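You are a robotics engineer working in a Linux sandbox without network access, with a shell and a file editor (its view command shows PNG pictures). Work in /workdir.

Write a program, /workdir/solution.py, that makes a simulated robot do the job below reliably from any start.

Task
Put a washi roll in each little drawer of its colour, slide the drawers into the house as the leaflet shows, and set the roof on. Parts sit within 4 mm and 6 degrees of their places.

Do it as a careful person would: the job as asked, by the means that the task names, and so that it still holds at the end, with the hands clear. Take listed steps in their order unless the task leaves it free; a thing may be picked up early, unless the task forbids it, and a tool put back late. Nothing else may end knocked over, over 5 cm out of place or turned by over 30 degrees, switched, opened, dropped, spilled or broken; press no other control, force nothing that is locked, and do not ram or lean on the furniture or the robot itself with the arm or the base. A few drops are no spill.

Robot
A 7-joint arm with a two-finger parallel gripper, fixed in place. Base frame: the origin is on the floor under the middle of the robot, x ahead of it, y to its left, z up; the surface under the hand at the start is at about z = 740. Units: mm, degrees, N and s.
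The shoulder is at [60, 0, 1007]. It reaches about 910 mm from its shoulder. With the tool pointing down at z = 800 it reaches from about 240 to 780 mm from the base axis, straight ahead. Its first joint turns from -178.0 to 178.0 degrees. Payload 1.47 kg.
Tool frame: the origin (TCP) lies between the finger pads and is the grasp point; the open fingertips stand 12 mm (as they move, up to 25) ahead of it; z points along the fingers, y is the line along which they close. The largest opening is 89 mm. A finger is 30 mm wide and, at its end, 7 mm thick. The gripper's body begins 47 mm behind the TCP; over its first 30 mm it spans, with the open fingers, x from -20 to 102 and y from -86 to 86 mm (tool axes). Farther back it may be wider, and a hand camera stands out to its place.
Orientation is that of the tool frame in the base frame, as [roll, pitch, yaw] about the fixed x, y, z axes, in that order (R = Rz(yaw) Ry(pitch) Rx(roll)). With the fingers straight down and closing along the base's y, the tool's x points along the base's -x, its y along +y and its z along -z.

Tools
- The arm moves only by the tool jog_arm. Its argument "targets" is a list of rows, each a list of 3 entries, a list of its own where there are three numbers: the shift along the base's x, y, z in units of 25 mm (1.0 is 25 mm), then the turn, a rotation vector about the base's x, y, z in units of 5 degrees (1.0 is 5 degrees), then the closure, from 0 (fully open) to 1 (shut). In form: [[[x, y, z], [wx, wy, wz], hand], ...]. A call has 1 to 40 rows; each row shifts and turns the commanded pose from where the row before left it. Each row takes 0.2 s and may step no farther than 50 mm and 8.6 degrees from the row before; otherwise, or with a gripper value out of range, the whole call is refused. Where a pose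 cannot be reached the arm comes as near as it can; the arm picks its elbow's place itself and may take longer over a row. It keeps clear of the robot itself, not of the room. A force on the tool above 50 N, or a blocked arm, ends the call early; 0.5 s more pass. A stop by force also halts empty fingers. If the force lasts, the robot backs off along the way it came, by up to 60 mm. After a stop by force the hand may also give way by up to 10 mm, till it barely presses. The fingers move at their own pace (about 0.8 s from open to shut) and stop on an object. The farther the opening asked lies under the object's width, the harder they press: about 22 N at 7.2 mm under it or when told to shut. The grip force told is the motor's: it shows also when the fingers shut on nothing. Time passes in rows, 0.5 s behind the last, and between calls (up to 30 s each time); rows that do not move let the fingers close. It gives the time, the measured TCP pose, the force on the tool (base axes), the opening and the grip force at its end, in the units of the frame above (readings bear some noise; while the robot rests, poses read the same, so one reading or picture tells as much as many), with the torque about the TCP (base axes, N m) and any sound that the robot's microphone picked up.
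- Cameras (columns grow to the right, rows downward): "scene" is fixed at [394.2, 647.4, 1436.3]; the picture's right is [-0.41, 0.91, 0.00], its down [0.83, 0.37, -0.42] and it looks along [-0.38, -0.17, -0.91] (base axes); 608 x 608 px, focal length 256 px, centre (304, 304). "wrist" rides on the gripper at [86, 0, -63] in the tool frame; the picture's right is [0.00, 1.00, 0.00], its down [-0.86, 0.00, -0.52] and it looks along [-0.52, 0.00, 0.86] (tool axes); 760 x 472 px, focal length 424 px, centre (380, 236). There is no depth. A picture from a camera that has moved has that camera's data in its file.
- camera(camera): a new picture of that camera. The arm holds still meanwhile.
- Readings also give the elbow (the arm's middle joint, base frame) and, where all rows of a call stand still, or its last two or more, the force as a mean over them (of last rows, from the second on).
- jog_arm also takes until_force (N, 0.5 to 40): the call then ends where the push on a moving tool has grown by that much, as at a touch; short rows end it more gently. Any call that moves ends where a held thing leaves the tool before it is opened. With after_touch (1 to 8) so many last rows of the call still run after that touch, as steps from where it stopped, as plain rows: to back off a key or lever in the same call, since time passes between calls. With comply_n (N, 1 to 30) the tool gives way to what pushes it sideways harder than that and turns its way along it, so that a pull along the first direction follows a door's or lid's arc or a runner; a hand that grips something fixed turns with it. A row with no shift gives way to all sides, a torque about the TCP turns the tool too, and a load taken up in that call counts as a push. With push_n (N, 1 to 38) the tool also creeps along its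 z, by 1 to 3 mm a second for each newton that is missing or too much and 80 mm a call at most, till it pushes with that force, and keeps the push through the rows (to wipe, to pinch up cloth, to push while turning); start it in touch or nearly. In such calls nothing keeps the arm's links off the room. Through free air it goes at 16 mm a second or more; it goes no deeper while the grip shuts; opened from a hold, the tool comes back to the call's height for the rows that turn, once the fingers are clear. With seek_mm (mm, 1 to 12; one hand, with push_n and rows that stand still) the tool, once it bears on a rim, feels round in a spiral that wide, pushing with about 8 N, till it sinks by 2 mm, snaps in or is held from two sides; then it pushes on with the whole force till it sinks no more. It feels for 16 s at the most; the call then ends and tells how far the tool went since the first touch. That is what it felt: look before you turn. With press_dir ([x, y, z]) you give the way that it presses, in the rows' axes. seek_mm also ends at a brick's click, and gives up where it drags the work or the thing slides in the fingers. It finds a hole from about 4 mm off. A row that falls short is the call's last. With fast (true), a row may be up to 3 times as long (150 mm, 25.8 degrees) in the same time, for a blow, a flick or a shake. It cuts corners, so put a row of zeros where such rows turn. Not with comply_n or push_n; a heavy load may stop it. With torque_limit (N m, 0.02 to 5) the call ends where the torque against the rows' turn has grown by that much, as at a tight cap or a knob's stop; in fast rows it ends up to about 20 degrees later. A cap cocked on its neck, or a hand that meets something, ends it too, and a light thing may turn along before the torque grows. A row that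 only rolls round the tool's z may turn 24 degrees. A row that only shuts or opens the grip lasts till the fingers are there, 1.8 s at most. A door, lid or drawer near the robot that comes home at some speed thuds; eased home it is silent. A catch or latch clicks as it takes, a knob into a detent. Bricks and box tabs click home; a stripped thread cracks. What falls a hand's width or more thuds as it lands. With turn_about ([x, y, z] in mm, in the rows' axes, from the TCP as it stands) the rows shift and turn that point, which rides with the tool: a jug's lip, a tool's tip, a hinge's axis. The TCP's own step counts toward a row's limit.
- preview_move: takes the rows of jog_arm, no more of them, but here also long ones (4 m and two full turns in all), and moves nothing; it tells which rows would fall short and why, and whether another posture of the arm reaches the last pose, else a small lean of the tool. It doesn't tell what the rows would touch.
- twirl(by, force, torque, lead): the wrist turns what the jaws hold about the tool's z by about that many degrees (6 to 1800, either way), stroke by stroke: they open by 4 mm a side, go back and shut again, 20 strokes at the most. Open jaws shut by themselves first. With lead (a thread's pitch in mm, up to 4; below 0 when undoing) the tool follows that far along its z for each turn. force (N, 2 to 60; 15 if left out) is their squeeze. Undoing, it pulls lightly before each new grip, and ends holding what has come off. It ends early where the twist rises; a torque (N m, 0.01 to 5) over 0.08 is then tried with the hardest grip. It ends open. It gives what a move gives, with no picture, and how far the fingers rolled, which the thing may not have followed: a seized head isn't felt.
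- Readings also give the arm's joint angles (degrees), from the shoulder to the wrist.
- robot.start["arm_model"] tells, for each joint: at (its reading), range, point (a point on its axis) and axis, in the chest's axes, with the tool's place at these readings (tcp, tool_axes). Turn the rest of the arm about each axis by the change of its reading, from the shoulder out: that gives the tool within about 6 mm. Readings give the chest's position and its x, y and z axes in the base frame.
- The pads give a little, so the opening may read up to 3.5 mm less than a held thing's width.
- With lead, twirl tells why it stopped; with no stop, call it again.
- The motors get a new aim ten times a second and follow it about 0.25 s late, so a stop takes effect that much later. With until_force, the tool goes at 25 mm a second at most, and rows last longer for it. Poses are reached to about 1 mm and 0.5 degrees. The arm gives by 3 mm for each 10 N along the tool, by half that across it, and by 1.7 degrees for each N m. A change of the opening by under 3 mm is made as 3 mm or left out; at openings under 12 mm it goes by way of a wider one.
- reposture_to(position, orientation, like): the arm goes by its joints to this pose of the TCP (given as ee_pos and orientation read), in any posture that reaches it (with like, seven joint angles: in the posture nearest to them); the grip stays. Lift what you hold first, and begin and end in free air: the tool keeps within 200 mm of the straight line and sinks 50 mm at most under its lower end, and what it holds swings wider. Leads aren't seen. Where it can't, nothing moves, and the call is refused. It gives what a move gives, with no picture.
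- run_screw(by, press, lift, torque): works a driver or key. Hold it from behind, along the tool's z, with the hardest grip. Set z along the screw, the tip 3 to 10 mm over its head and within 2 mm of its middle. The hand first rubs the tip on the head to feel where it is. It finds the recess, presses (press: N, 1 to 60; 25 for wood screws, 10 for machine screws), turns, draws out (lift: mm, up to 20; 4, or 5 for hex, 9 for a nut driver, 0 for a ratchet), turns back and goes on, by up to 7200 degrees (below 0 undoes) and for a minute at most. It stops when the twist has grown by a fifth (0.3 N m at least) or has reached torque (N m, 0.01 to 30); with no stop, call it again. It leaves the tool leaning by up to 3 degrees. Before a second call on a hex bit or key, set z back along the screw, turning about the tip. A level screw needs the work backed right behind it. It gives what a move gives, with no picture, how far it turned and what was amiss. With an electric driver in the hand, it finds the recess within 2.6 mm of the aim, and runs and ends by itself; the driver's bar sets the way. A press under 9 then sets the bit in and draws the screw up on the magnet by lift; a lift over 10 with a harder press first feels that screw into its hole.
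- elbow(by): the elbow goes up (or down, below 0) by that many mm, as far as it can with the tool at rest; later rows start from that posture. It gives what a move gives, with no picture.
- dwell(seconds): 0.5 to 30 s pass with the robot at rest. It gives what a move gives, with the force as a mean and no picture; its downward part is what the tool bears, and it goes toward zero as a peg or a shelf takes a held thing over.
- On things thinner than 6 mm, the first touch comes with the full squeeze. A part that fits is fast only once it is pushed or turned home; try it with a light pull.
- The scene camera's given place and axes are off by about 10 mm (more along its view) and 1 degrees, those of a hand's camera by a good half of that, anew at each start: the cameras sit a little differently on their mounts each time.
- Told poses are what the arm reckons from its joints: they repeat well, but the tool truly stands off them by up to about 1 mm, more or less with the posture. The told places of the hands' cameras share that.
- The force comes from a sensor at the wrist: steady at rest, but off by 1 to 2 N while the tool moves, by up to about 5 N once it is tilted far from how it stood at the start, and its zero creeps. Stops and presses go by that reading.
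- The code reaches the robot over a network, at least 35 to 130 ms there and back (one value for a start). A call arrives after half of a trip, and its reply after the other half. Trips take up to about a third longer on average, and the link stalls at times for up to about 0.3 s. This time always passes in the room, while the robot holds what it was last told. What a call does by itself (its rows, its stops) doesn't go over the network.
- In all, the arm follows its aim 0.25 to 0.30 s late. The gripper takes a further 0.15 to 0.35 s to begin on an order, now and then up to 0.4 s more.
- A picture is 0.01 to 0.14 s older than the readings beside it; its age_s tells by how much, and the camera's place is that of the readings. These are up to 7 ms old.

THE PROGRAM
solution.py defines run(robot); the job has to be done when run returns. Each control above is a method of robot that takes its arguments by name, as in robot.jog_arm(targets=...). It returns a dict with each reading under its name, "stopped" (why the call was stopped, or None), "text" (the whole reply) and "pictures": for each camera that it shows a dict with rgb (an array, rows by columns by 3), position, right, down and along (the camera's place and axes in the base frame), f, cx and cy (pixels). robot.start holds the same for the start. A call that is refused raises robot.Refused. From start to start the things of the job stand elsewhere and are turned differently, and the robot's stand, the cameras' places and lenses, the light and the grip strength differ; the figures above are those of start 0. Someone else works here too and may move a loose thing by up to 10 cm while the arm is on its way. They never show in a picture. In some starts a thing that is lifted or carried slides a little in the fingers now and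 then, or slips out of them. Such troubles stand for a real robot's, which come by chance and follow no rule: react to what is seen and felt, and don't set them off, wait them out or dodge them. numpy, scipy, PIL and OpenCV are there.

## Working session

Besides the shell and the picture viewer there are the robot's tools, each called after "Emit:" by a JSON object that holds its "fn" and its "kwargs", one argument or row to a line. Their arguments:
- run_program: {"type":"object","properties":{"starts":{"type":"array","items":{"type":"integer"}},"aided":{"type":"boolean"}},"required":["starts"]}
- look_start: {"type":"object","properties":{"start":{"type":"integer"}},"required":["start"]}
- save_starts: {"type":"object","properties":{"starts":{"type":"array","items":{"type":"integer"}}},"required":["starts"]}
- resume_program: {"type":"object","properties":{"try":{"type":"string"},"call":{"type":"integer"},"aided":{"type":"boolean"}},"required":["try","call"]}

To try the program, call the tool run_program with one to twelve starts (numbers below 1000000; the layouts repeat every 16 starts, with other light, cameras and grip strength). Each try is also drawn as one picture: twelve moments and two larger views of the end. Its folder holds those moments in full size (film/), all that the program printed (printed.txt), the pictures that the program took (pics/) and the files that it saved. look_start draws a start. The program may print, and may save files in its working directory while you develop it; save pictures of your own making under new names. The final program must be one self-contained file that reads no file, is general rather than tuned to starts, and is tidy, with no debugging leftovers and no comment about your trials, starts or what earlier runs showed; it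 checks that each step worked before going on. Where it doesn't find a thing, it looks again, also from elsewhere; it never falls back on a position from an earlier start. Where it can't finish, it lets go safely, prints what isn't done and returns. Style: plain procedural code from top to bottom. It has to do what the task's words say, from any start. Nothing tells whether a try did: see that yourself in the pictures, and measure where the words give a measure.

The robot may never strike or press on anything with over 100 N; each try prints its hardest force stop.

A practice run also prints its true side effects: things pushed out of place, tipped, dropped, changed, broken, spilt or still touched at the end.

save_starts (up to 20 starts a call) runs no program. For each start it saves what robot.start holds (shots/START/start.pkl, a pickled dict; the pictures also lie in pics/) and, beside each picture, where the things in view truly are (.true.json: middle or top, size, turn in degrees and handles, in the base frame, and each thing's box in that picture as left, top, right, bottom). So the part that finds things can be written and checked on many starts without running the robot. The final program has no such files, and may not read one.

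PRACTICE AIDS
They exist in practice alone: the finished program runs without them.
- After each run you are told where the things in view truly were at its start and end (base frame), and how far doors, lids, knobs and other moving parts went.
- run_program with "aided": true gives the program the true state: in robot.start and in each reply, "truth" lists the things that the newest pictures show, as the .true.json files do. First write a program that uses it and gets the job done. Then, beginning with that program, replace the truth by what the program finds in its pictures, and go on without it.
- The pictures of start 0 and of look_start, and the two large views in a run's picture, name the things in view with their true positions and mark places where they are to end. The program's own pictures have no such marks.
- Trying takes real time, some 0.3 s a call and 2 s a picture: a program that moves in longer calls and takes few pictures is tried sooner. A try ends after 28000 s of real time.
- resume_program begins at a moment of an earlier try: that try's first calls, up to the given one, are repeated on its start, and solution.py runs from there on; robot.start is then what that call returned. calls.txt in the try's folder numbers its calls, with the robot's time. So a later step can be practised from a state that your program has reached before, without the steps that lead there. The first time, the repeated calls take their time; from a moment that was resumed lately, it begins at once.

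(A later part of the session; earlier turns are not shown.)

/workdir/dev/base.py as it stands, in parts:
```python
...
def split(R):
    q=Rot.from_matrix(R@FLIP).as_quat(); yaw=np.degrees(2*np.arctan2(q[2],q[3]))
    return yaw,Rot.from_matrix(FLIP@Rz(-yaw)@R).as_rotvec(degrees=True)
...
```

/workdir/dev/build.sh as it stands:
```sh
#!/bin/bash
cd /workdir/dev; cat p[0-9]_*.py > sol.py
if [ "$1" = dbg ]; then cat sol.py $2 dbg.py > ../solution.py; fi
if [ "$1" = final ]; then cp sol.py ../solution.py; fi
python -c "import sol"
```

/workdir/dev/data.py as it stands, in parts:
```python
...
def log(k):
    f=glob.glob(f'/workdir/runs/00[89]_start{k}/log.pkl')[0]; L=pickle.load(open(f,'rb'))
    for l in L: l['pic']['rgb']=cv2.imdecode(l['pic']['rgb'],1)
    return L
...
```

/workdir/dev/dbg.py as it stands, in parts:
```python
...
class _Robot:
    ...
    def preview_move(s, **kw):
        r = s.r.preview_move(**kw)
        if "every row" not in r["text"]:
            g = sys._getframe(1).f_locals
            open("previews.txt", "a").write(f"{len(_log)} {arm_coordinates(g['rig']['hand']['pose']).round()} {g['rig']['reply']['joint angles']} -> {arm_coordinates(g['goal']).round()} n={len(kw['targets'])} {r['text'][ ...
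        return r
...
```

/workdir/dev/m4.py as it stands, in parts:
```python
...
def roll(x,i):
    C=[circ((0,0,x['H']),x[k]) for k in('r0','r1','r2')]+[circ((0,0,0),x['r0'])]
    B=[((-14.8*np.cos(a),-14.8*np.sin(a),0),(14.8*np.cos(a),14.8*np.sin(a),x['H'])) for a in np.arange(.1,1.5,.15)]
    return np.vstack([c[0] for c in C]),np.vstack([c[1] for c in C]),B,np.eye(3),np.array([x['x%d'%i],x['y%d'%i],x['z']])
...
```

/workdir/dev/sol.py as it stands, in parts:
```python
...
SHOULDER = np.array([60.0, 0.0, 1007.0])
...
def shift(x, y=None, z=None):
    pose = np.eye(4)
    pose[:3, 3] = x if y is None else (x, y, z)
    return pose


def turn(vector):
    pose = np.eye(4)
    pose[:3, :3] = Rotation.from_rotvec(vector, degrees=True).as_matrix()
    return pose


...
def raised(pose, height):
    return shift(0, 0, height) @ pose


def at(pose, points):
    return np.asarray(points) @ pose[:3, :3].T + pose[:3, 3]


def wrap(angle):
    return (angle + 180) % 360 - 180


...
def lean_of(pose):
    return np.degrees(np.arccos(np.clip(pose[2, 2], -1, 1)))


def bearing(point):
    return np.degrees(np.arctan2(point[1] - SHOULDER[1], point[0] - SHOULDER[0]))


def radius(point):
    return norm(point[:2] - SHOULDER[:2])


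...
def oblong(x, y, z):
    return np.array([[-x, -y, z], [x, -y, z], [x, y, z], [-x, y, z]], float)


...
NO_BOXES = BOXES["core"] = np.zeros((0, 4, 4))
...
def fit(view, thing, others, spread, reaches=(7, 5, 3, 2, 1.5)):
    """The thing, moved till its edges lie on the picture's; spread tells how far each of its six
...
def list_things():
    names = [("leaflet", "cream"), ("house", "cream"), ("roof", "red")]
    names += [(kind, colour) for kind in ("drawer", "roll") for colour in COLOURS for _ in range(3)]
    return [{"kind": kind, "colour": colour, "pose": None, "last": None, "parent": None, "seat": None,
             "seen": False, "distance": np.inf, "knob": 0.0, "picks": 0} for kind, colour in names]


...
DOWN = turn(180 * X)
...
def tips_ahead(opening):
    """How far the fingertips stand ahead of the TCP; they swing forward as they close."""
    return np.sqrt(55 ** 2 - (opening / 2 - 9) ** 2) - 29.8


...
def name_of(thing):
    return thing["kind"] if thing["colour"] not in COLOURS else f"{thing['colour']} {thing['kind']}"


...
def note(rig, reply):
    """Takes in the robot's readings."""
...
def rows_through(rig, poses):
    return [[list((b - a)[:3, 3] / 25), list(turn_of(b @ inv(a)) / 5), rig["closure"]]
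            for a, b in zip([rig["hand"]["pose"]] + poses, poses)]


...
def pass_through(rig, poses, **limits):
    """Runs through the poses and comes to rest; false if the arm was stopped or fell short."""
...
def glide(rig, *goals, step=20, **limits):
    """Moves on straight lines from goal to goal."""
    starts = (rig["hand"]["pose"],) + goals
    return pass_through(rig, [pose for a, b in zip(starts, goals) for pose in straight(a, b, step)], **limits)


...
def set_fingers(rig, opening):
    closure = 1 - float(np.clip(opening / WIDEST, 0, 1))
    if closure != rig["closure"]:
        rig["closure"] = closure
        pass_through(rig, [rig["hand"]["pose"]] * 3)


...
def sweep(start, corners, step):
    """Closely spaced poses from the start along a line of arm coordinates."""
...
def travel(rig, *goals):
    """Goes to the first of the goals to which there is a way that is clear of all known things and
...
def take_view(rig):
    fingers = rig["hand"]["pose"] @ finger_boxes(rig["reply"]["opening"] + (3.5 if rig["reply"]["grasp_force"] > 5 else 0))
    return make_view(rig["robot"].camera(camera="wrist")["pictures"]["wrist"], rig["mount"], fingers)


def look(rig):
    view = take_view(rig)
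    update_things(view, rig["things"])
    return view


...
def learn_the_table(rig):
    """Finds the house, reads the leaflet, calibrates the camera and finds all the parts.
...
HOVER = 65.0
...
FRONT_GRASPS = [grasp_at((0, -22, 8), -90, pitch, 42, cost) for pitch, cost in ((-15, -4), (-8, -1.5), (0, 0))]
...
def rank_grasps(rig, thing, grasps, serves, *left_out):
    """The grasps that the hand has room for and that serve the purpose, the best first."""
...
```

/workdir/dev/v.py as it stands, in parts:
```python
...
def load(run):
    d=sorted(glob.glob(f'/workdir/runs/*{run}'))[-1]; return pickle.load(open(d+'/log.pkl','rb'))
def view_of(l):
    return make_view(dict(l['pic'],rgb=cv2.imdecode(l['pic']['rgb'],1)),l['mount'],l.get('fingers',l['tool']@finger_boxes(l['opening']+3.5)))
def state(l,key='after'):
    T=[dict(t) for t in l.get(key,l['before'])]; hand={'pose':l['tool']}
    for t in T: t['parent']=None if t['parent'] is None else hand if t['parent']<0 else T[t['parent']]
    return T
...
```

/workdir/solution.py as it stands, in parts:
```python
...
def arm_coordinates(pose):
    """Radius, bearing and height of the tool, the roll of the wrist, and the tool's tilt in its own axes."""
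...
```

Emit:
{"fn": "run_program", "kwargs": {
  "starts": [33,48]
}}

```text
start 33: the program ran to its end; ended at 187 s after 110 calls; force stops 0; side effects: none; picture: runs/015_start33/film.png
truly, at the start (base frame, mm): drawer house middle [147.0, 558.0, 789.0], turned -45.0 degrees; teal matchbox tray middle [-143.0, 422.0, 757.0], turned 178.0 degrees; teal washi roll middle [392.0, 468.0, 753.0], turned -66.0 degrees; yellow matchbox tray middle [10.0, 494.0, 757.0], turned -65.0 degrees; yellow washi roll middle [504.0, 544.0, 753.0], turned -35.0 degrees; pink matchbox tray middle [-92.0, 601.0, 757.0], turned 43.0 degrees; pink washi roll middle [369.0, 561.0, 753.0], turned -96.0 degrees; yellow matchbox tray middle [-85.0, 427.0, 757.0], turned 1.0 degrees; yellow washi roll middle [615.0, 439.0, 753.0], turned -171.0 degrees; pink matchbox tray middle [-178.0, 593.0, 757.0], turned -86.0 degrees; pink washi roll middle [342.0, 361.0, 753.0], turned 167.0 degrees; teal matchbox tray middle [-9.0, 658.0, 757.0], turned 93.0 degrees; teal washi roll middle [613.0, 536.0, 753.0], turned 37.0 degrees; pink matchbox tray middle [-79.0, 504.0, 757.0], turned 9.0 degrees; pink washi roll middle [568.0, 345.0, 751.0], turned 161.0 degrees; teal matchbox tray middle [3.0, 383.0, 757.0], turned -42.0 degrees
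truly, at the end (base frame, mm): drawer house middle [147.0, 558.0, 789.0], turned -45.0 degrees; teal matchbox tray middle [-144.0, 423.0, 757.0], turned 178.0 degrees; teal washi roll middle [392.0, 468.0, 753.0], turned -66.0 degrees; yellow matchbox tray middle [10.0, 494.0, 757.0], turned -65.0 degrees; yellow washi roll middle [504.0, 544.0, 753.0], turned -35.0 degrees; pink matchbox tray middle [-92.0, 601.0, 757.0], turned 43.0 degrees; pink washi roll middle [369.0, 561.0, 753.0], turned -96.0 degrees; yellow matchbox tray middle [-85.0, 429.0, 757.0], turned 0.0 degrees; pink matchbox tray middle [-178.0, 593.0, 757.0], turned -86.0 degrees; pink washi roll middle [342.0, 361.0, 753.0], turned 167.0 degrees; teal matchbox tray middle [-9.0, 658.0, 757.0], turned 93.0 degrees; teal washi roll middle [613.0, 536.0, 753.0], turned 37.0 degrees; pink matchbox tray middle [-79.0, 504.0, 757.0], turned 9.0 degrees; pink washi roll middle [568.0, 345.0, 751.0], turned 161.0 degrees; teal matchbox tray middle [3.0, 383.0, 757.0], turned -42.0 degrees; teal washi roll middle [486.0, 359.0, 753.0], turned 111.0 degrees
STOP 12 stopped in row 8: the force on the tool changed by as much as was aske [0.2, -0.1, 0.9] ['glide:711', 'run:1434', 'run:1503', '<module>:74']
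STOP 13 stopped in row 5: the held thing left the tool; the commanded pose is  [0.2, 0.4, -0.1] ['set_fingers:727', 'run:1436', 'run:1503', '<module>:74']
teal drawer [(np.float64(49.0), 48.8), ('air', 40.0, 0.1), (0, 41.9, 0.1), (1, 41.9, 2.1), 1.5, (1.5, 42.4, 0.1), (2, 39.7, 0.1), 0.1, (2.5, 39.7, 0.1), (3, 39.2, 1.6)]
STOP 16 stopped in row 5: the held thing left the tool; the commanded pose is  [-0.4, 0.0, -0.2] ['set_fingers:727', 'run:1436', 'run:1503', '<module>:74']
yellow drawer [(np.float64(49.0), 48.8), ('air', 40.0, 0.1), (0, 41.9, 0.2), (1, 41.9, 2.4), 1.8, (1.5, 40.0, 0.1), (2, 40.0, 0.1), 0.0, (2.5, 39.2, 0.6), (3, 39.2, 0.5)]
roof [(np.float64(71.2), 71.2), ('air', 55.2, 0.0), (0, 57.3, 0.0), (1, 56.3, 0.1), 0.1, (1.5, 56.0, 1.9), (2, 56.0, 2.4), 2.6, (2.5, 56.0, 18.1), (3, 56.0, 18.2)]
pictures 20 clock 172.7 real 202

start 48: the program ran to its end; ended at 196 s after 113 calls; force stops 0; side effects: none; picture: runs/015_start48/film.png
truly, at the start (base frame, mm): drawer house middle [172.0, 600.0, 789.0], turned -29.0 degrees; teal matchbox tray middle [-209.0, 467.0, 757.0], turned 111.0 degrees; teal washi roll middle [477.0, 493.0, 753.0], turned 105.0 degrees; yellow matchbox tray middle [-4.0, 496.0, 757.0], turned 176.0 degrees; yellow washi roll middle [432.0, 406.0, 751.0], turned 91.0 degrees; pink matchbox tray middle [-96.0, 646.0, 757.0], turned -1.0 degrees; pink washi roll middle [530.0, 625.0, 753.0], turned -95.0 degrees; yellow matchbox tray middle [-248.0, 543.0, 757.0], turned 79.0 degrees; yellow washi roll middle [368.0, 595.0, 753.0], turned 124.0 degrees; pink matchbox tray middle [-176.0, 647.0, 757.0], turned -1.0 degrees; pink washi roll middle [563.0, 441.0, 753.0], turned -111.0 degrees; teal matchbox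 tray middle [-118.0, 448.0, 757.0], turned -83.0 degrees; teal washi roll middle [539.0, 492.0, 753.0], turned -170.0 degrees; pink matchbox tray middle [-98.0, 551.0, 757.0], turned -1.0 degrees; pink washi roll middle [495.0, 403.0, 751.0], turned -106.0 degrees; teal matchbox tray middle [-16.0, 403.0, 757.0], turned 107.0 degrees
truly, at the end (base frame, mm): drawer house middle [172.0, 600.0, 789.0], turned -29.0 degrees; teal matchbox tray middle [-209.0, 467.0, 757.0], turned 111.0 degrees; yellow matchbox tray middle [-4.0, 496.0, 757.0], turned 176.0 degrees; pink matchbox tray middle [-96.0, 646.0, 757.0], turned -1.0 degrees; pink washi roll middle [530.0, 625.0, 753.0], turned -95.0 degrees; yellow matchbox tray middle [-248.0, 543.0, 757.0], turned 79.0 degrees; yellow washi roll middle [368.0, 595.0, 753.0], turned 124.0 degrees; pink matchbox tray middle [-176.0, 647.0, 757.0], turned -1.0 degrees; teal matchbox tray middle [-118.0, 448.0, 757.0], turned -83.0 degrees; pink matchbox tray middle [-98.0, 551.0, 757.0], turned -1.0 degrees; teal matchbox tray middle [-17.0, 404.0, 757.0], turned 108.0 degrees; teal washi roll middle [306.0, 599.0, 753.0], turned 117.0 degrees; yellow matchbox tray middle [-178.0, 552.0, 757.0], turned -1.0 degrees; card roof middle [476.0, 675.0, 772.0], turned 88.0 degrees; drawer house parts board middle [438.0, 565.0, 743.0], turned -2.0 degrees; drawer house leaflet middle [192.0, 878.0, 873.0], turned 0.0 degrees
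teal drawer [(np.float64(56.0), 56.1), ('air', 39.9, 0.1), (0, 42.2, 0.9), (1, 41.9, 1.1), 1.8, (1.5, 41.9, 2.7), (2, 41.6, 5.1), 4.6, (2.5, 41.6, 4.7), (3, 41.6, 7.3)]
yellow drawer [(np.float64(56.0), 56.1), ('air', 39.9, 0.0), (0, 41.9, 0.0), (1, 41.6, 1.8), 1.9, (1.5, 41.6, 2.6), (2, 41.6, 4.4), 4.4, (2.5, 41.6, 5.2), (3, 41.2, 7.1)]
roof [(np.float64(71.2), 71.3), ('air', 55.1, 0.0), (0, 57.1, 0.1), (1, 56.1, 0.1), 0.3, (1.5, 56.1, 0.0), (2, 56.1, 2.0), 1.9, (2.5, 56.1, 17.0), (3, 56.1, 17.1)]
pictures 21 clock 181.1 real 226
```

```bash
cd /workdir/dev; python v.py 015_start33 list 11-17; python v.py 015_start33 11-16 sc=0.55 nc=3 marks=0; grep STOP ../runs/015_start33/printed.txt | cut -c1-150
```

```text
11 51.6 look:829 [484 115 840  27   0  -1] o 48.8 f [-0.4, 0.0, -0.2]
12 66.3  [484 115 794  27   0   0] o 41.9 f [0.0, 0.2, -0.3]
13 77.5  [484 115 795  27   0   0] o 39.7 f [0.2, -0.2, -0.4]
14 96.8 look:829 [ 435  109  842 -162    0    1] o 48.8 f [0.2, 0.0, 0.1]
15 111.6  [ 437  109  789 -161    0    1] o 41.9 f [-0.1, -0.1, -0.3]
16 122.7  [ 437  109  790 -161    0    1] o 40.0 f [-0.3, 0.2, -0.3]
17 146.4 look:829 [758  55 850  41   0  20] o 71.2 f [-0.1, 0.0, -0.3]
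STOP 12 stopped in row 8: the force on the tool changed by as much as was aske [0.2, -0.1, 0.9] ['glide:711', 'run:1434', 'run:1503', '<module>:74']
STOP 13 stopped in row 5: the held thing left the tool; the commanded pose is  [0.2, 0.4, -0.1] ['set_fingers:727', 'run:1436', 'run:1503', '<module>:
STOP 16 stopped in row 5: the held thing left the tool; the commanded pose is  [-0.4, 0.0, -0.2] ['set_fingers:727', 'run:1436', 'run:1503', '<module>Traceback (most recent call last):
  File "/workdir/dev/v.py", line 36, in <module>
    cv2.putText(im,str(i)+' '+L[i]['where'][min(1,len(L[i]['where'])-1)].split(':')[0],(4,16),0,0.55,(255,0,0),2); ims.append(im)
                              ~~~~~~~~~~~~~^^^^^^^^^^^^^^^^^^^^^^^^^^^^^
IndexError: list index out of range
```

View /workdir/dev/t.png

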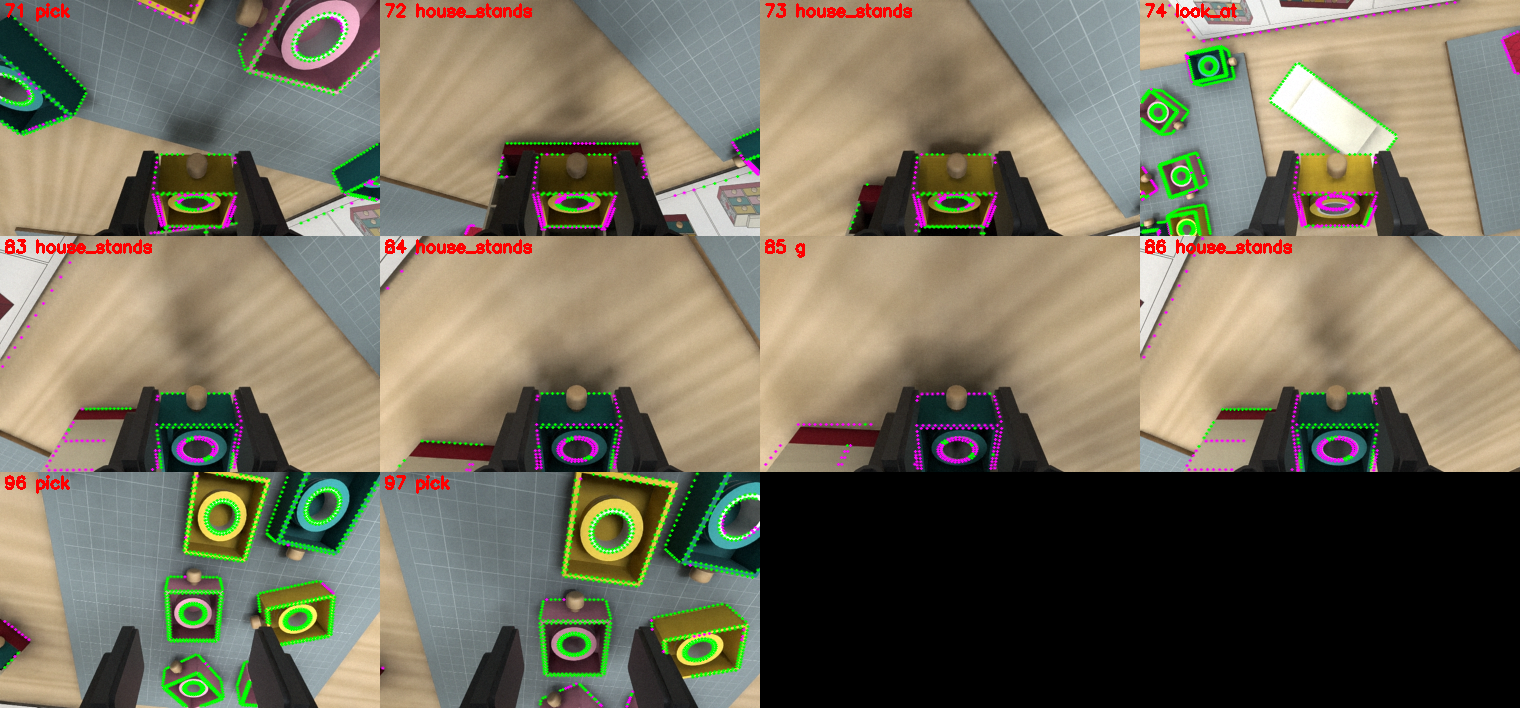

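```bash
cd /workdir/dev; sed -i "s/L\[i\]\['where'\]\[min(1,len(L\[i\]\['where'\])-1)\]/([w for w in L[i]['where'][1:] if w[:2]!='g:']+['-'])[0]/" v.py; python v.py 015_start33 11-16 sc=0.55 nc=3 marks=0
```

```text
(no output)
```

View /workdir/dev/t.png

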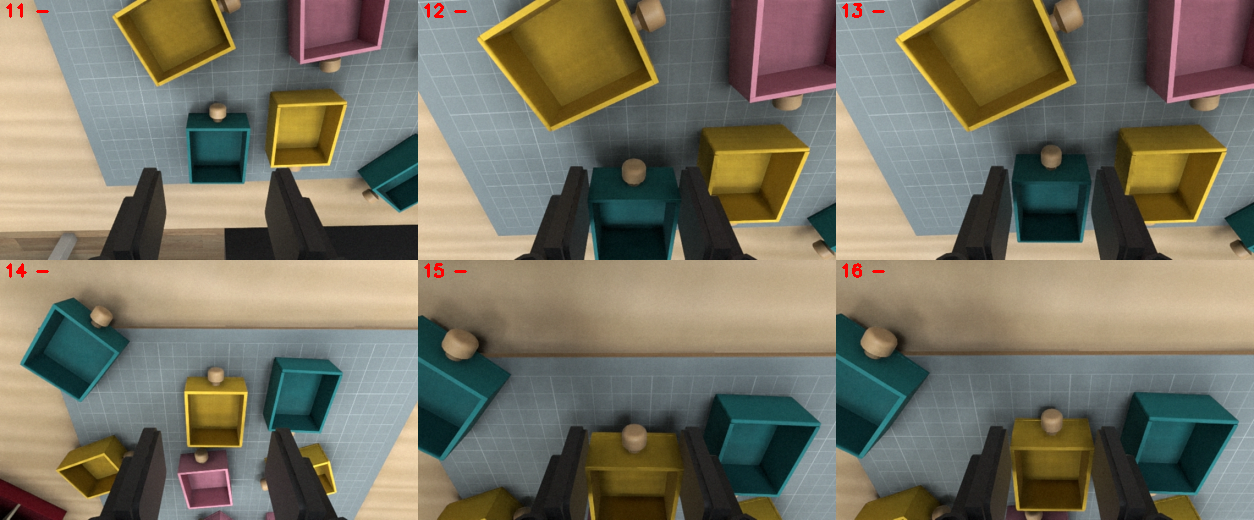

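```bash
cd /workdir/dev; python - <<'E'
from v import *
for run,ids in (('015_start33',((11,3),(12,3),(13,3),(14,6),(15,6),(16,6),(14,3))),):
    L=load(run)
    for i,k in ids:
        l=L[i]; v=view_of(l); t=state(l)[k]; res=[]
        for w in np.arange(35,43.1,1):
            for dz in (0,12):
                f=fit(v,dict(t,pose=raised(t['pose'],dz)@np.diag([w/42,1,1,1])),NO_BOXES,(2,2,2,4,2,3),(12,9,7,5,3,2,1.5)); res.append((round(f['support'],2),w,f['pose'][:3,3].round(1)))
        print(i,k,max(res,key=lambda r:r[0]), t['pose'][:3,3])
E
sed -n 52,75p ../runs/015_start33/calls.txt | tr '\n' ';'
```

```text
11 3 (np.float64(0.89), np.float64(42.0), array([-143.2,  417.1,  745.4])) [-143.2  417.1  745.3]
12 3 (np.float64(0.89), np.float64(42.0), array([-143.8,  416.7,  756.8])) [-143.2  417.1  745.3]
13 3 (np.float64(0.77), np.float64(39.0), array([-143.7,  417.7,  745.9])) [-143.2  417.1  745.3]
14 6 (np.float64(0.96), np.float64(42.0), array([-85.1, 433.8, 745.5])) [-85.1 433.8 745.4]
15 6 (np.float64(0.95), np.float64(41.0), array([-85.1, 433.1, 758.6])) [-85.1 433.8 745.4]
16 6 (np.float64(0.92), np.float64(40.0), array([-85. , 436. , 744.7])) [-85.1 433.8 745.4]
14 3 (np.float64(0.97), np.float64(39.0), array([-145.2,  418.1,  744.7])) [-147.8  421.2  738.1]
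52 77.5 s camera;53 79.1 s jog_arm;54 81.1 s jog_arm;55 83.0 s jog_arm;56 84.8 s jog_arm;57 86.8 s jog_arm;58 88.8 s jog_arm;59 90.5 s jog_arm;60 90.6 s preview_move;61 96.8 s jog_arm;62 96.8 s camera;63 99.2 s jog_arm;64 101.1 s jog_arm;65 104.7 s jog_arm;66 106.7 s jog_arm;67 108.6 s jog_arm;68 110.4 s jog_arm;69 111.6 s jog_arm;70 111.6 s camera;71 113.2 s jog_arm;72 115.2 s jog_arm;73 117.4 s jog_arm;74 119.4 s jog_arm;75 121.5 s jog_arm;
```

```bash
cd /workdir/dev; cat > x_grip.py <<'E'


def run(robot):
    things = list_things()
    rig = {"robot": robot, "things": things, "leaflet": things[0], "house": things[1], "roof": things[2], "hand": {},
           "closure": 0.0, "mount": np.eye(4), "pattern": {1: 1}, "cells": {}, "begun": None}
    note(rig, robot.start)
    rig["leaflet"]["pose"] = shift(0, 2000, 0)
    learn_the_table(rig)
    def width(t):
        v = take_view(rig)
        return max((round(fit(v, dict(t, pose=t["pose"] @ np.diag([w / 42, 1, 1, 1])), NO_BOXES, (2, 2, 1, 3, 2, 3))["support"], 2), w) for w in np.arange(36, 43.1, 0.5))[1]
    unders = [3, 4, 5, 6, 2]
    for thing in things[3:12]:
        ranked = [g for g in rank_grasps(rig, thing, FRONT_GRASPS, lambda seat: True) if g["opening"] > 52]
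        n = travel(rig, *[raised(thing["pose"] @ g["tool"], HOVER) for g in ranked]) if unders else None
        if n is None: continue
        g = ranked[n]; set_fingers(rig, g["opening"]); look(rig); under = unders.pop(0)
        out = [f"under {under} pitch {lean_of(g['tool'] @ DOWN):.0f} w0 {width(thing)}"]
        rd = lambda tag: out.append(f"{tag} {rig['reply']['opening']} {rig['reply']['grasp_force']}")
        glide(rig, thing["pose"] @ g["tool"], step=10, until_force=6)
        set_fingers(rig, g["width"] - under); rd("shut")
        p = rig["hand"]["pose"]; glide(rig, raised(p, 38)); rd("up")
        out.append(f"w {width(dict(thing, pose=raised(thing['pose'], 38)))}")
        glide(rig, raised(p, 38) @ shift(0, 30, 0), raised(p, 38)); rd("moved")
        glide(rig, raised(p, 1), step=8); rd("down")
        set_fingers(rig, 50); rd("open")
        glide(rig, raised(p, HOVER))
        print(name_of(thing), *out, "after", width(thing), sep=" | ")
E
./build.sh dbg x_grip.py
```

```text
(no output)
```

Emit:
{"fn": "run_program", "kwargs": {
  "starts": [33,42]
}}

```text
start 33: the program ran to its end; ended at 164 s after 103 calls; force stops 0; side effects: none; picture: runs/016_start33/film.png
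truly, at the start (base frame, mm): drawer house middle [147.0, 558.0, 789.0], turned -45.0 degrees; teal matchbox tray middle [-143.0, 422.0, 757.0], turned 178.0 degrees; teal washi roll middle [392.0, 468.0, 753.0], turned -66.0 degrees; yellow matchbox tray middle [10.0, 494.0, 757.0], turned -65.0 degrees; yellow washi roll middle [504.0, 544.0, 753.0], turned -35.0 degrees; pink matchbox tray middle [-92.0, 601.0, 757.0], turned 43.0 degrees; pink washi roll middle [369.0, 561.0, 753.0], turned -96.0 degrees; yellow matchbox tray middle [-85.0, 427.0, 757.0], turned 1.0 degrees; yellow washi roll middle [615.0, 439.0, 753.0], turned -171.0 degrees; pink matchbox tray middle [-178.0, 593.0, 757.0], turned -86.0 degrees; pink washi roll middle [342.0, 361.0, 753.0], turned 167.0 degrees; teal matchbox tray middle [-9.0, 658.0, 757.0], turned 93.0 degrees; teal washi roll middle [613.0, 536.0, 753.0], turned 37.0 degrees; pink matchbox tray middle [-79.0, 504.0, 757.0], turned 9.0 degrees; pink washi roll middle [568.0, 345.0, 751.0], turned 161.0 degrees; teal matchbox tray middle [3.0, 383.0, 757.0], turned -42.0 degrees
truly, at the end (base frame, mm): drawer house middle [147.0, 558.0, 789.0], turned -45.0 degrees; teal matchbox tray middle [-144.0, 423.0, 757.0], turned 178.0 degrees; teal washi roll middle [392.0, 468.0, 753.0], turned -66.0 degrees; yellow matchbox tray middle [-17.0, 482.0, 757.0], turned -64.0 degrees; yellow washi roll middle [504.0, 544.0, 753.0], turned -35.0 degrees; pink matchbox tray middle [-92.0, 601.0, 757.0], turned 43.0 degrees; pink washi roll middle [369.0, 561.0, 753.0], turned -96.0 degrees; yellow matchbox tray middle [-85.0, 427.0, 757.0], turned 1.0 degrees; yellow washi roll middle [615.0, 439.0, 753.0], turned -171.0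 degrees; pink matchbox tray middle [-178.0, 593.0, 757.0], turned -86.0 degrees; pink washi roll middle [342.0, 361.0, 753.0], turned 167.0 degrees; teal matchbox tray middle [-9.0, 658.0, 757.0], turned 93.0 degrees; teal washi roll middle [613.0, 536.0, 753.0], turned 37.0 degrees; pink matchbox tray middle [-79.0, 504.0, 757.0], turned 9.0 degrees; pink washi roll middle [568.0, 345.0, 751.0], turned 161.0 degrees; teal matchbox tray middle [4.0, 383.0, 757.0], turned -42.0 degrees
teal drawer | under 3 pitch 15 w0 43.0 | shut 41.3 7.7 | up 41.3 7.3 | w 41.5 | moved 41.3 8.2 | down 41.3 7.7 | open 49.9 0.1 | after | 43.0
teal drawer | under 4 pitch 15 w0 42.5 | shut 41.3 10.6 | up 41.3 10.4 | w 41.0 | moved 41.3 10.0 | down 41.3 10.4 | open 49.6 0.0 | after | 42.0
STOP 21 stopped in row 8: the force on the tool changed by as much as was aske [0.9, -0.5, 2.9] ['glide:711', 'run:1438', 'run:1507', '<module>:74']
yellow drawer | under 5 pitch 15 w0 42.5 | shut 40.0 14.1 | up 40.0 13.3 | w 40.5 | moved 40.0 14.0 | down 40.0 13.3 | open 49.6 0.1 | after | 41.5
yellow drawer | under 6 pitch 15 w0 42.5 | shut 40.8 15.2 | up 40.8 15.4 | w 37.5 | moved 40.8 14.8 | down 40.8 15.1 | open 49.9 0.0 | after | 41.5
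yellow drawer | under 2 pitch 15 w0 42.5 | shut 41.6 3.2 | up 41.6 3.7 | w 42.0 | moved 41.6 3.2 | down 41.6 4.1 | open 50.4 0.0 | after | 42.5
pictures 31 clock 163.9 real 187

start 42: the program ran to its end; ended at 168 s after 118 calls; force stops 0; side effects: none; picture: runs/016_start42/film.png
truly, at the start (base frame, mm): drawer house middle [179.0, 518.0, 789.0], turned -152.0 degrees; teal matchbox tray middle [-176.0, 373.0, 757.0], turned -94.0 degrees; teal washi roll middle [469.0, 344.0, 753.0], turned -154.0 degrees; yellow matchbox tray middle [32.0, 464.0, 757.0], turned -9.0 degrees; yellow washi roll middle [567.0, 530.0, 753.0], turned -173.0 degrees; pink matchbox tray middle [-65.0, 566.0, 757.0], turned 63.0 degrees; pink washi roll middle [477.0, 427.0, 753.0], turned 142.0 degrees; yellow matchbox tray middle [-237.0, 470.0, 756.0], turned -177.0 degrees; yellow washi roll middle [631.0, 369.0, 753.0], turned 114.0 degrees; pink matchbox tray middle [-143.0, 590.0, 757.0], turned -4.0 degrees; pink washi roll middle [571.0, 411.0, 753.0], turned -112.0 degrees; teal matchbox tray middle [30.0, 622.0, 757.0], turned -174.0 degrees; teal washi roll middle [388.0, 643.0, 751.0], turned -104.0 degrees; pink matchbox tray middle [-80.0, 471.0, 757.0], turned -55.0 degrees; pink washi roll middle [369.0, 478.0, 751.0], turned -114.0 degrees; teal matchbox tray middle [6.0, 373.0, 757.0], turned 131.0 degrees
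truly, at the end (base frame, mm): drawer house middle [179.0, 518.0, 789.0], turned -152.0 degrees; teal matchbox tray middle [-176.0, 373.0, 757.0], turned -94.0 degrees; teal washi roll middle [469.0, 344.0, 753.0], turned -154.0 degrees; yellow matchbox tray middle [31.0, 464.0, 757.0], turned -8.0 degrees; yellow washi roll middle [567.0, 530.0, 753.0], turned -173.0 degrees; pink matchbox tray middle [-65.0, 566.0, 757.0], turned 63.0 degrees; pink washi roll middle [477.0, 427.0, 753.0], turned 142.0 degrees; yellow matchbox tray middle [-238.0, 470.0, 756.0], turned -177.0 degrees; yellow washi roll middle [631.0, 369.0, 753.0], turned 114.0 degrees; pink matchbox tray middle [-143.0, 590.0, 757.0], turned -4.0 degrees; pink washi roll middle [571.0, 411.0, 753.0], turned -112.0 degrees; teal matchbox tray middle [31.0, 622.0, 757.0], turned -175.0 degrees; teal washi roll middle [388.0, 643.0, 751.0], turned -104.0 degrees; pink matchbox tray middle [-80.0, 471.0, 757.0], turned -55.0 degrees; pink washi roll middle [369.0, 478.0, 751.0], turned -114.0 degrees; teal matchbox tray middle [5.0, 374.0, 757.0], turned 131.0 degrees
teal drawer | under 3 pitch 15 w0 42.5 | shut 41.2 7.5 | up 41.2 7.6 | w 42.0 | moved 41.2 8.3 | down 41.2 7.7 | open 50.0 0.0 | after | 42.5
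teal drawer | under 4 pitch 0 w0 42.0 | shut 41.2 10.2 | up 41.2 10.7 | w 40.5 | moved 41.2 10.5 | down 41.2 9.8 | open 50.8 0.1 | after | 43.0
yellow drawer | under 5 pitch 15 w0 42.5 | shut 40.8 13.2 | up 40.8 13.2 | w 41.5 | moved 40.8 13.4 | down 40.8 13.4 | open 50.4 0.0 | after | 42.0
STOP 26 stopped in row 7: the force on the tool changed by as much as was aske [0.0, -0.3, -0.2] ['glide:711', 'run:1438', 'run:1507', '<module>:74']
yellow drawer | under 6 pitch 15 w0 42.5 | shut 36.4 0.2 | up 36.4 0.0 | w 42.5 | moved 36.4 0.1 | down 36.4 0.1 | open 50.4 0.0 | after | 36.0
yellow drawer | under 2 pitch 15 w0 42.0 | shut 41.6 6.8 | up 41.6 6.9 | w 41.5 | moved 41.6 6.8 | down 41.6 6.8 | open 50.4 0.0 | after | 42.0
pictures 32 clock 167.5 real 190
```

```bash
cd /workdir/dev; python v.py 016_start42 24-27 sc=0.5 nc=4; cp t.png t1.png; python v.py 016_start33 19-26 sc=0.5 nc=4; python - <<'E'
import cv2,numpy as np
cv2.imwrite('t.png',np.vstack([cv2.imread('t1.png'),cv2.imread('t.png')]))
E
python v.py 016_start42 list 24-27; python v.py 016_start33 list 19-26
```

```text
24 127.2 look:829 [ 515  114  840 -153    0  -15] o 56.4 f [0.0, -0.3, -0.1]
25 127.2 width:1428 [ 515  114  840 -153    0  -15] o 56.4 f [0.0, -0.3, -0.1]
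26 134.7 width:1428 [ 519  114  822 -152    0  -15] o 36.4 f [0.1, -0.5, -0.2]
27 142.9 width:1428 [ 519  114  849 -152    0  -15] o 50.4 f [0.3, -0.1, -0.2]
19 104.5 look:829 [ 430  110  841 -161    0  -15] o 55.7 f [-0.2, -0.1, 0.1]
20 104.5 width:1428 [ 430  110  841 -161    0  -15] o 55.7 f [-0.2, -0.1, 0.1]
21 112.2 width:1428 [ 430  110  819 -162    0  -15] o 40.0 f [0.0, 0.1, 0.1]
22 120.0 width:1428 [ 430  110  848 -162    0  -15] o 49.6 f [-0.1, 0.1, -0.1]
23 125.6 look:829 [ 491   98  840 -107    0  -15] o 55.7 f [0.0, 0.1, 0.1]
24 125.6 width:1428 [ 491   98  840 -107    0  -15] o 55.7 f [0.0, 0.1, 0.1]
25 133.0 width:1428 [ 489   98  816 -107    0  -15] o 40.8 f [-0.1, 0.1, -0.1]
26 140.8 width:1428 [ 489   98  842 -107    0  -15] o 49.9 f [-0.2, 0.3, -0.1]
```

View /workdir/dev/t.png

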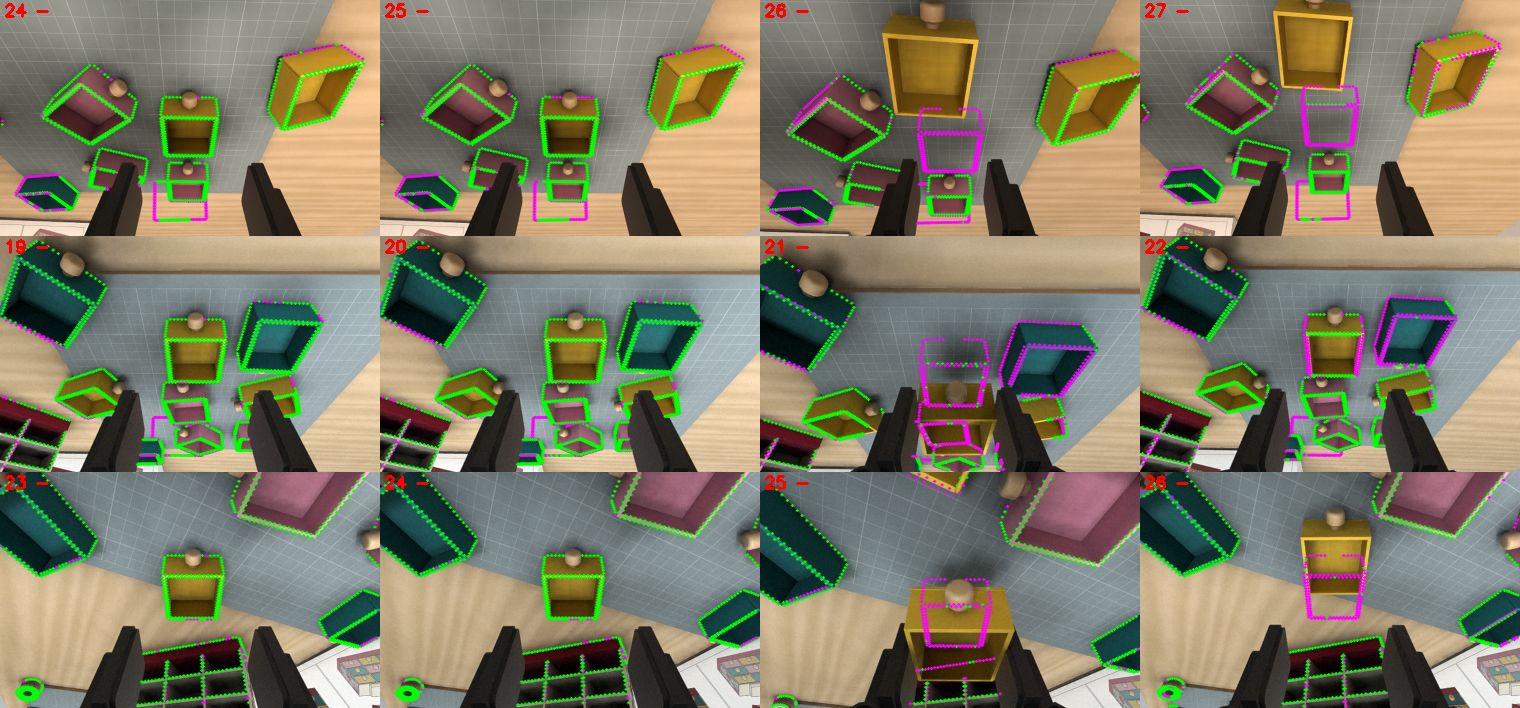

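```bash
cd /workdir/dev; python - <<'E'
from v import *
for run,i,j,up,o in (('015_start33',11,12,12,48.8),('016_start33',19,21,38,55.7)):
    L=load(run); T=state(L[i]); tool=raised(L[j]['tool'],-up)
    for t in T[3:12]:
        rim=np.concatenate([np.linspace(a,b,50) for a,b in zip(oblong(21,25,22),np.roll(oblong(21,25,22),-1,0))])
        q=at(inv(tool)@t['pose'],rim); q=q[(np.abs(q[:,0])<16)&(np.abs(q[:,1])>o/2)&(np.abs(q[:,1])<o/2+20)]
        if len(q):
            k=np.abs(q[:,1]).argmin(); print(run,t['colour'],'x',q[k,0].round(1),'outside pad by',(abs(q[k,1])-o/2).round(1),'above tip',(tips_ahead(o)-q[k,2]).round(1))
E
grep -h "fingers met\|STOP.*pick" ../runs/014*/printed.txt | cut -c1-140 | head; cat ../runs/014_start38/printed.txt | cut -c1-200 | head -5; python v.py 014_start38 list 58-68;  python v.py 014_start38 59-67 sc=0.5 nc=4
```

```text
015_start33 yellow x 15.4 outside pad by 12.3 above tip 7.1
016_start33 teal x -15.1 outside pad by 9.5 above tip 3.5
STOP 134 stopped in row 4: the force on the tool changed by as much as was aske [0.3, 0.3, 0.7] ['glide:711', 'pick:1040', 'slide_in:1225', 
[134] Trouble: the fingers met something.
STOP 186 stopped in row 5: the force on the tool changed by as much as was aske [0.0, 0.3, 0.8] ['glide:711', 'pick:1040', 'slide_in:1225', 
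[186] Trouble: the fingers met something.
[66] Trouble: the fingers met something.
[68] Trouble: the fingers met something.
[70] Trouble: the fingers met something.
[72] Trouble: the fingers met something.
[74] Trouble: the fingers met something.
[76] Trouble: the fingers met something.
[62] Trouble: the arm was stopped on its way.
[66] Trouble: the fingers met something.
[68] Trouble: the fingers met something.
[70] Trouble: the fingers met something.
[72] Trouble: the fingers met something.
58 316.4 look:829<look_at:906<take_next_step:1387 [ 430   77 1022    0    0   30] o 38.4 f [-0.1, -0.1, 0.1]
59 324.0 look:829<pick:1035<fill:1121<g:1452 [590  36 843   6   0   0] o 44.5 f [-0.2, 0.2, 0.2]
60 326.5 look:829<pick:1035<fill:1121<g:1452 [591  36 808   6   0   0] o 44.5 f [-0.3, -0.2, 0.3]
61 332.8 check_hold:1009<pick:1047<fill:1121<g:1452 [591  36 817   6   0   0] o 29.6 f [-0.3, 0.2, 0.2]
62 348.4 look:829<put_down:1077<g:1452<recover:1374 [370 120 818 -30   0   0] o 29.2 f [-0.2, 0.2, -0.1]
63 353.7 look:829<put_down:1083<g:1452<recover:1374 [370 120 867 -30   0   1] o 38.4 f [-0.4, 0.1, 0.1]
64 358.3 look:829<look_at:906<take_next_step:1387 [ 430   77 1021    0    0   30] o 38.4 f [-0.3, 0.1, 0.1]
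65 365.3 look:829<pick:1035<fill:1121<g:1452 [369 120 844 -15   0   0] o 44.5 f [-0.4, 0.0, -0.1]
66 374.1 look:829<look_at:906<take_next_step:1387 [ 430   77 1023    0    1   30] o 44.5 f [-0.4, 0.0, -0.2]
67 379.0 look:829<pick:1035<fill:1121<g:1452 [369 120 842 -15   0   0] o 44.5 f [-0.5, -0.1, 0.1]
68 387.6 look:829<look_at:906<take_next_step:1387 [ 430   77 1023    0    0   30] o 44.5 f [-0.3, -0.1, 0.2]
```

View /workdir/dev/t.png

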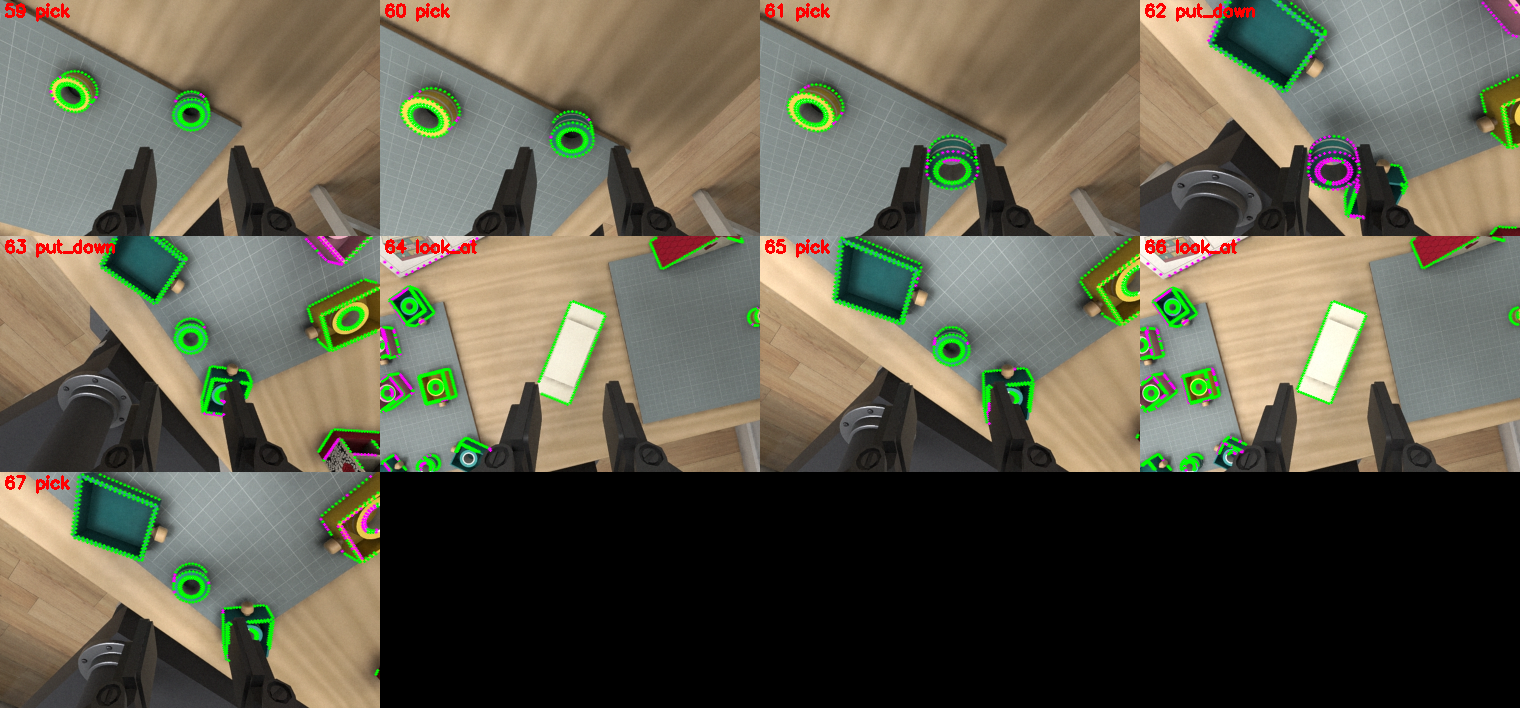

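```bash
cd /workdir/dev; python - <<'E'
from v import *
L=load('014_start38')
for i in list(range(52,68)): print(i,L[i]['where'][1][:12],arm_coordinates(L[i]['tool']).round().astype(int),L[i]['joints'])
E
cut -c1-260 ../runs/014_start38/previews.txt | tail -12; wc -l ../runs/014*/previews.txt; grep -n -i -B1 -A3 "mast" ../runs/0*/solution.py | grep -i "def \|#" | head; ls; python - <<'E'
import pickle,glob
s=pickle.load(open(glob.glob('/workdir/shots/*/start.pkl')[0],'rb')); print(s['arm_model'])
E
```

```text
52 look_at:906 [ 431   77 1022    1    0   30] [74.9, -29.2, 2.0, 146.8, 1.5, 32.6, -0.6]
53 pick:1035 [650  49 844 -12   1   1] [54.1, 42.5, -8.4, 76.9, 7.3, 60.7, -16.0]
54 pick:1035 [650  49 808 -11   0   0] [54.2, 45.4, -8.1, 77.9, 7.1, 57.2, -15.2]
55 pick:1047 [650  49 817 -11   0   0] [55.1, 45.3, -9.6, 76.6, 8.1, 59.2, -15.7]
56 fill:1127 [537 123 833   3   0  -1] [105.5, 24.0, 19.0, 109.8, -9.6, 48.9, 9.4]
57 fill:1136 [539 123 844   3   0  -1] [104.7, 23.4, 20.0, 108.8, -9.6, 50.6, 9.3]
58 look_at:906 [ 430   77 1022    0    0   30] [70.9, -29.5, 5.7, 146.7, 4.9, 33.0, -3.6]
59 pick:1035 [590  36 843   6   0   0] [45.2, 30.8, -11.5, 96.6, 7.8, 53.2, 0.7]
60 pick:1035 [591  36 808   6   0   0] [44.7, 34.0, -10.7, 97.7, 8.4, 48.9, 0.3]
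61 pick:1047 [591  36 817   6   0   0] [44.8, 33.1, -10.7, 97.5, 7.4, 49.8, 1.1]
62 put_down:107 [370 120 818 -30   0   0] [165.9, -4.9, -46.4, 148.9, -5.6, 34.4, -26.0]
63 put_down:108 [370 120 867 -30   0   1] [155.3, -13.1, -35.2, 146.3, -10.2, 44.4, -22.2]
64 look_at:906 [ 430   77 1021    0    0   30] [111.3, -34.3, -31.9, 145.6, -31.6, 37.3, 23.2]
65 pick:1035 [369 120 844 -15   0   0] [145.6, -8.2, -25.4, 147.6, -5.6, 39.9, -10.4]
66 look_at:906 [ 430   77 1023    0    1   30] [115.6, -35.9, -35.4, 144.9, -34.8, 39.2, 25.9]
67 pick:1035 [369 120 842 -15   0   0] [152.3, -8.5, -32.2, 147.6, -7.3, 39.8, -9.4]
   28 ../runs/014_start42/previews.txt
   15 ../runs/014_start48/previews.txt
   43 total
base.py
build.sh
data.py
dbg.py
g.py
h.py
he1.pkl
he9.pkl
lay.py
m1.py
m2.py
m3.py
m4.py
m5.py
m_scene0.png
m_scene1.png
m_scene2.png
m_scene3.png
m_wrist0.png
m_wrist1.png
meas.py
mont.py
mounts.pkl
o_002_wrist.png
o_004_wrist.png
o_006_wrist.png
o_009_wrist.png
o_011_wrist.png
o_013_wrist.png
o_014_wrist.png
o_016_wrist.png
o_018_wrist.png
o_020_wrist.png
o_024_wrist.png
o_026_wrist.png
o_029_wrist.png
o_031_wrist.png
o_034_wrist.png
old
p1_geo.py
p2_fit.py
p3_find.py
p4_move.py
p5_look.py
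p6_hand.py
p7_job.py
sol.py
t.png
t1.png
t1.py
t10.py
t11.py
t12.py
t13.py
t2.png
t2.py
t3.py
t4.py
t5.py
t6.py
t7.py
t8.py
t9.py
tile.py
v.py
vis.py
x1.pkl
x_grip.py
{'at': [82.26, 0.57, 0.19, 107.42, 0.01, 71.97, -97.55], 'range': [[-175.0, 175.0], [-116.0, 118.0], [-175.0, 175.0], [-3.0, 181.0], [-175.0, 175.0], [-95.0, 178.0], [-175.0, 175.0]], 'point': [[60.0, 0.0, 0.0], [60.0, 0.0, 0.0], [60.4, 2.9, 293.0], [67.3, 54.9, 292.5], [113.2, 401.6, 260.4], [113.2, 401.6, 260.4], [123.2, 477.0, 163.5]], 'axis': [[0.0, 0.0, 1.0], [-0.9909, 0.1347, 0.0], [0.0013, 0.0098, 1.0], [-0.9913, 0.1314, 0.0], [0.125, 0.9429, -0.3088], [-0.9913, 0.1314, 0.0002], [-0.0001, 0.0007, -1.0]], 'slides': [False, False, False, False, False, False, False], 'tcp': [123.2, 477.1, 13.7], 'tool_axes': [[-1.0, 0.0001, 0.0001], [0.0001, 1.0, 0.0007], [-0.0001, 0.0007, -1.0]]}cut: ../runs/014_start38/previews.txt: No such file or directory
```

```bash
cd /workdir/dev; python - <<'E'
from data import *; from sol import *; import json
for k in range(16):
    P={}
    for l in pickle.load(open(glob.glob(f'/workdir/runs/00[89]_start{k+16}/log.pkl')[0],'rb')):
        for t in l['truth']:
            if 'centre' in t and ('tray' in t['name'] or 'washi' in t['name'] or t['name'] in('drawer house','card roof')):
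                c=np.array(t['centre'],float); P[round(c[0]/20),round(c[1]/20)]=(round(radius(c)),round(bearing(c)),t['name'].split()[-1][0],round(wrap(bearing(c)-(t['yaw']-90))))
    print(k,' '.join(f'{n}{r}/{a}({w})' for r,a,n,w in sorted(P.values(),key=lambda p:-p[1]) if a>112 or r<340))
E
cat > x_arm.py <<'E'


def run(robot):
    things = list_things()
    rig = {"robot": robot, "things": things, "leaflet": things[0], "house": things[1], "roof": things[2], "hand": {},
           "closure": 0.0, "mount": np.eye(4), "pattern": {1: 1}, "cells": {}, "begun": None}
    note(rig, robot.start)
    def show(tag):
        r = rig["reply"]; c = arm_coordinates(rig["hand"]["pose"]); e = np.array(r["elbow"]) - SHOULDER
        print(tag, c.round().astype(int)[:4], np.round(r["joint angles"]).astype(int), "right", round(e @ at(turn(c[1] * Z), -Y)), "up", round(e[2]))
    def go(r, a, z, roll=0):
        here = rig["hand"]["pose"]; s = arm_coordinates(here); s[3] += 360 * round((rig["reply"]["joint angles"][6] - s[3]) / 360)
        ok = pass_through(rig, sweep(here, [s, np.array([r, a, z, roll, 0, 0])], 30)); show(f"go {r} {a} {z} {roll} {ok}")
    def el(by):
        note(rig, robot.elbow(by=by)); show(f"elbow {by}")
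    def scan():
        here = rig["hand"]["pose"]; s = arm_coordinates(here); out = []
        for r in (300, 370, 420, 500, 580):
            row = ""
            for a in (110, 115, 120, 125, 130, 135, 140, 145):
                p = sweep(here, [s, np.array([r, s[1], 845, 0, 0, 0]), np.array([r, a, 845, 0, 0, 0]), np.array([r, a, 778, 0, 0, 0])], 30)
                row += "#" if "every row" in robot.preview_move(targets=rows_through(rig, p[:40]))["text"] else "."
            out.append(f"{r}:{row}")
        print(*out)
    go(480, 98, 950); scan()
    el(-15); scan(); el(-25); scan(); el(-40); scan()
    go(600, 40, 950); go(430, 77, 1000); go(480, 98, 950); go(480, 98, 950, -150); go(480, 98, 950, 0); go(480, 98, 950, 150); go(480, 98, 950, 178); go(480, 98, 950, 0)
    el(200); go(600, 40, 950); el(200); el(-30); go(480, 98, 950)
    el(200); go(600, 40, 950); el(-30); el(200); go(600, 50, 950); el(-30); go(480, 98, 950)
    take_view(rig)
E
./build.sh dbg x_arm.py; sed -i 's/            g = sys._getframe(1).f_locals/            g = sys._getframe(1).f_locals\n            if "goal" not in g: return r/' dbg.py; ./build.sh dbg x_arm.py
```

```text
0 t539/120(99) t624/120(131)
1 t468/116(28)
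2 t477/125(-116) t587/119(129)
3 t516/126(-99) t501/116(42) t700/114(-121)
4 t304/47(67) t220/30(-174) t319/9(123)
5 t227/28(-118) t254/-8(122)
6 t496/139(116) t413/129(106) t616/118(-152) t510/116(-88)
7 t392/120(-118) t625/118(100)
8 t426/135(-4) t515/130(63) t615/118(-89) t477/113(-158) t372/113(-112)
9 t499/134(-55) t608/126(-160) t476/125(-154) t653/118(-161) t539/113(-166)
10 t441/122(-54) t556/122(29) t538/113(-153)
11 t249/36(49) h304/-7(97)
12 t433/138(-142) t520/132(-127) t351/119(164) t604/116(-155)
13 t490/124(-125) t404/118(20) t328/106(148)
14 t442/133(-110) t379/124(14) t606/116(74) t329/107(-176)
15 
```

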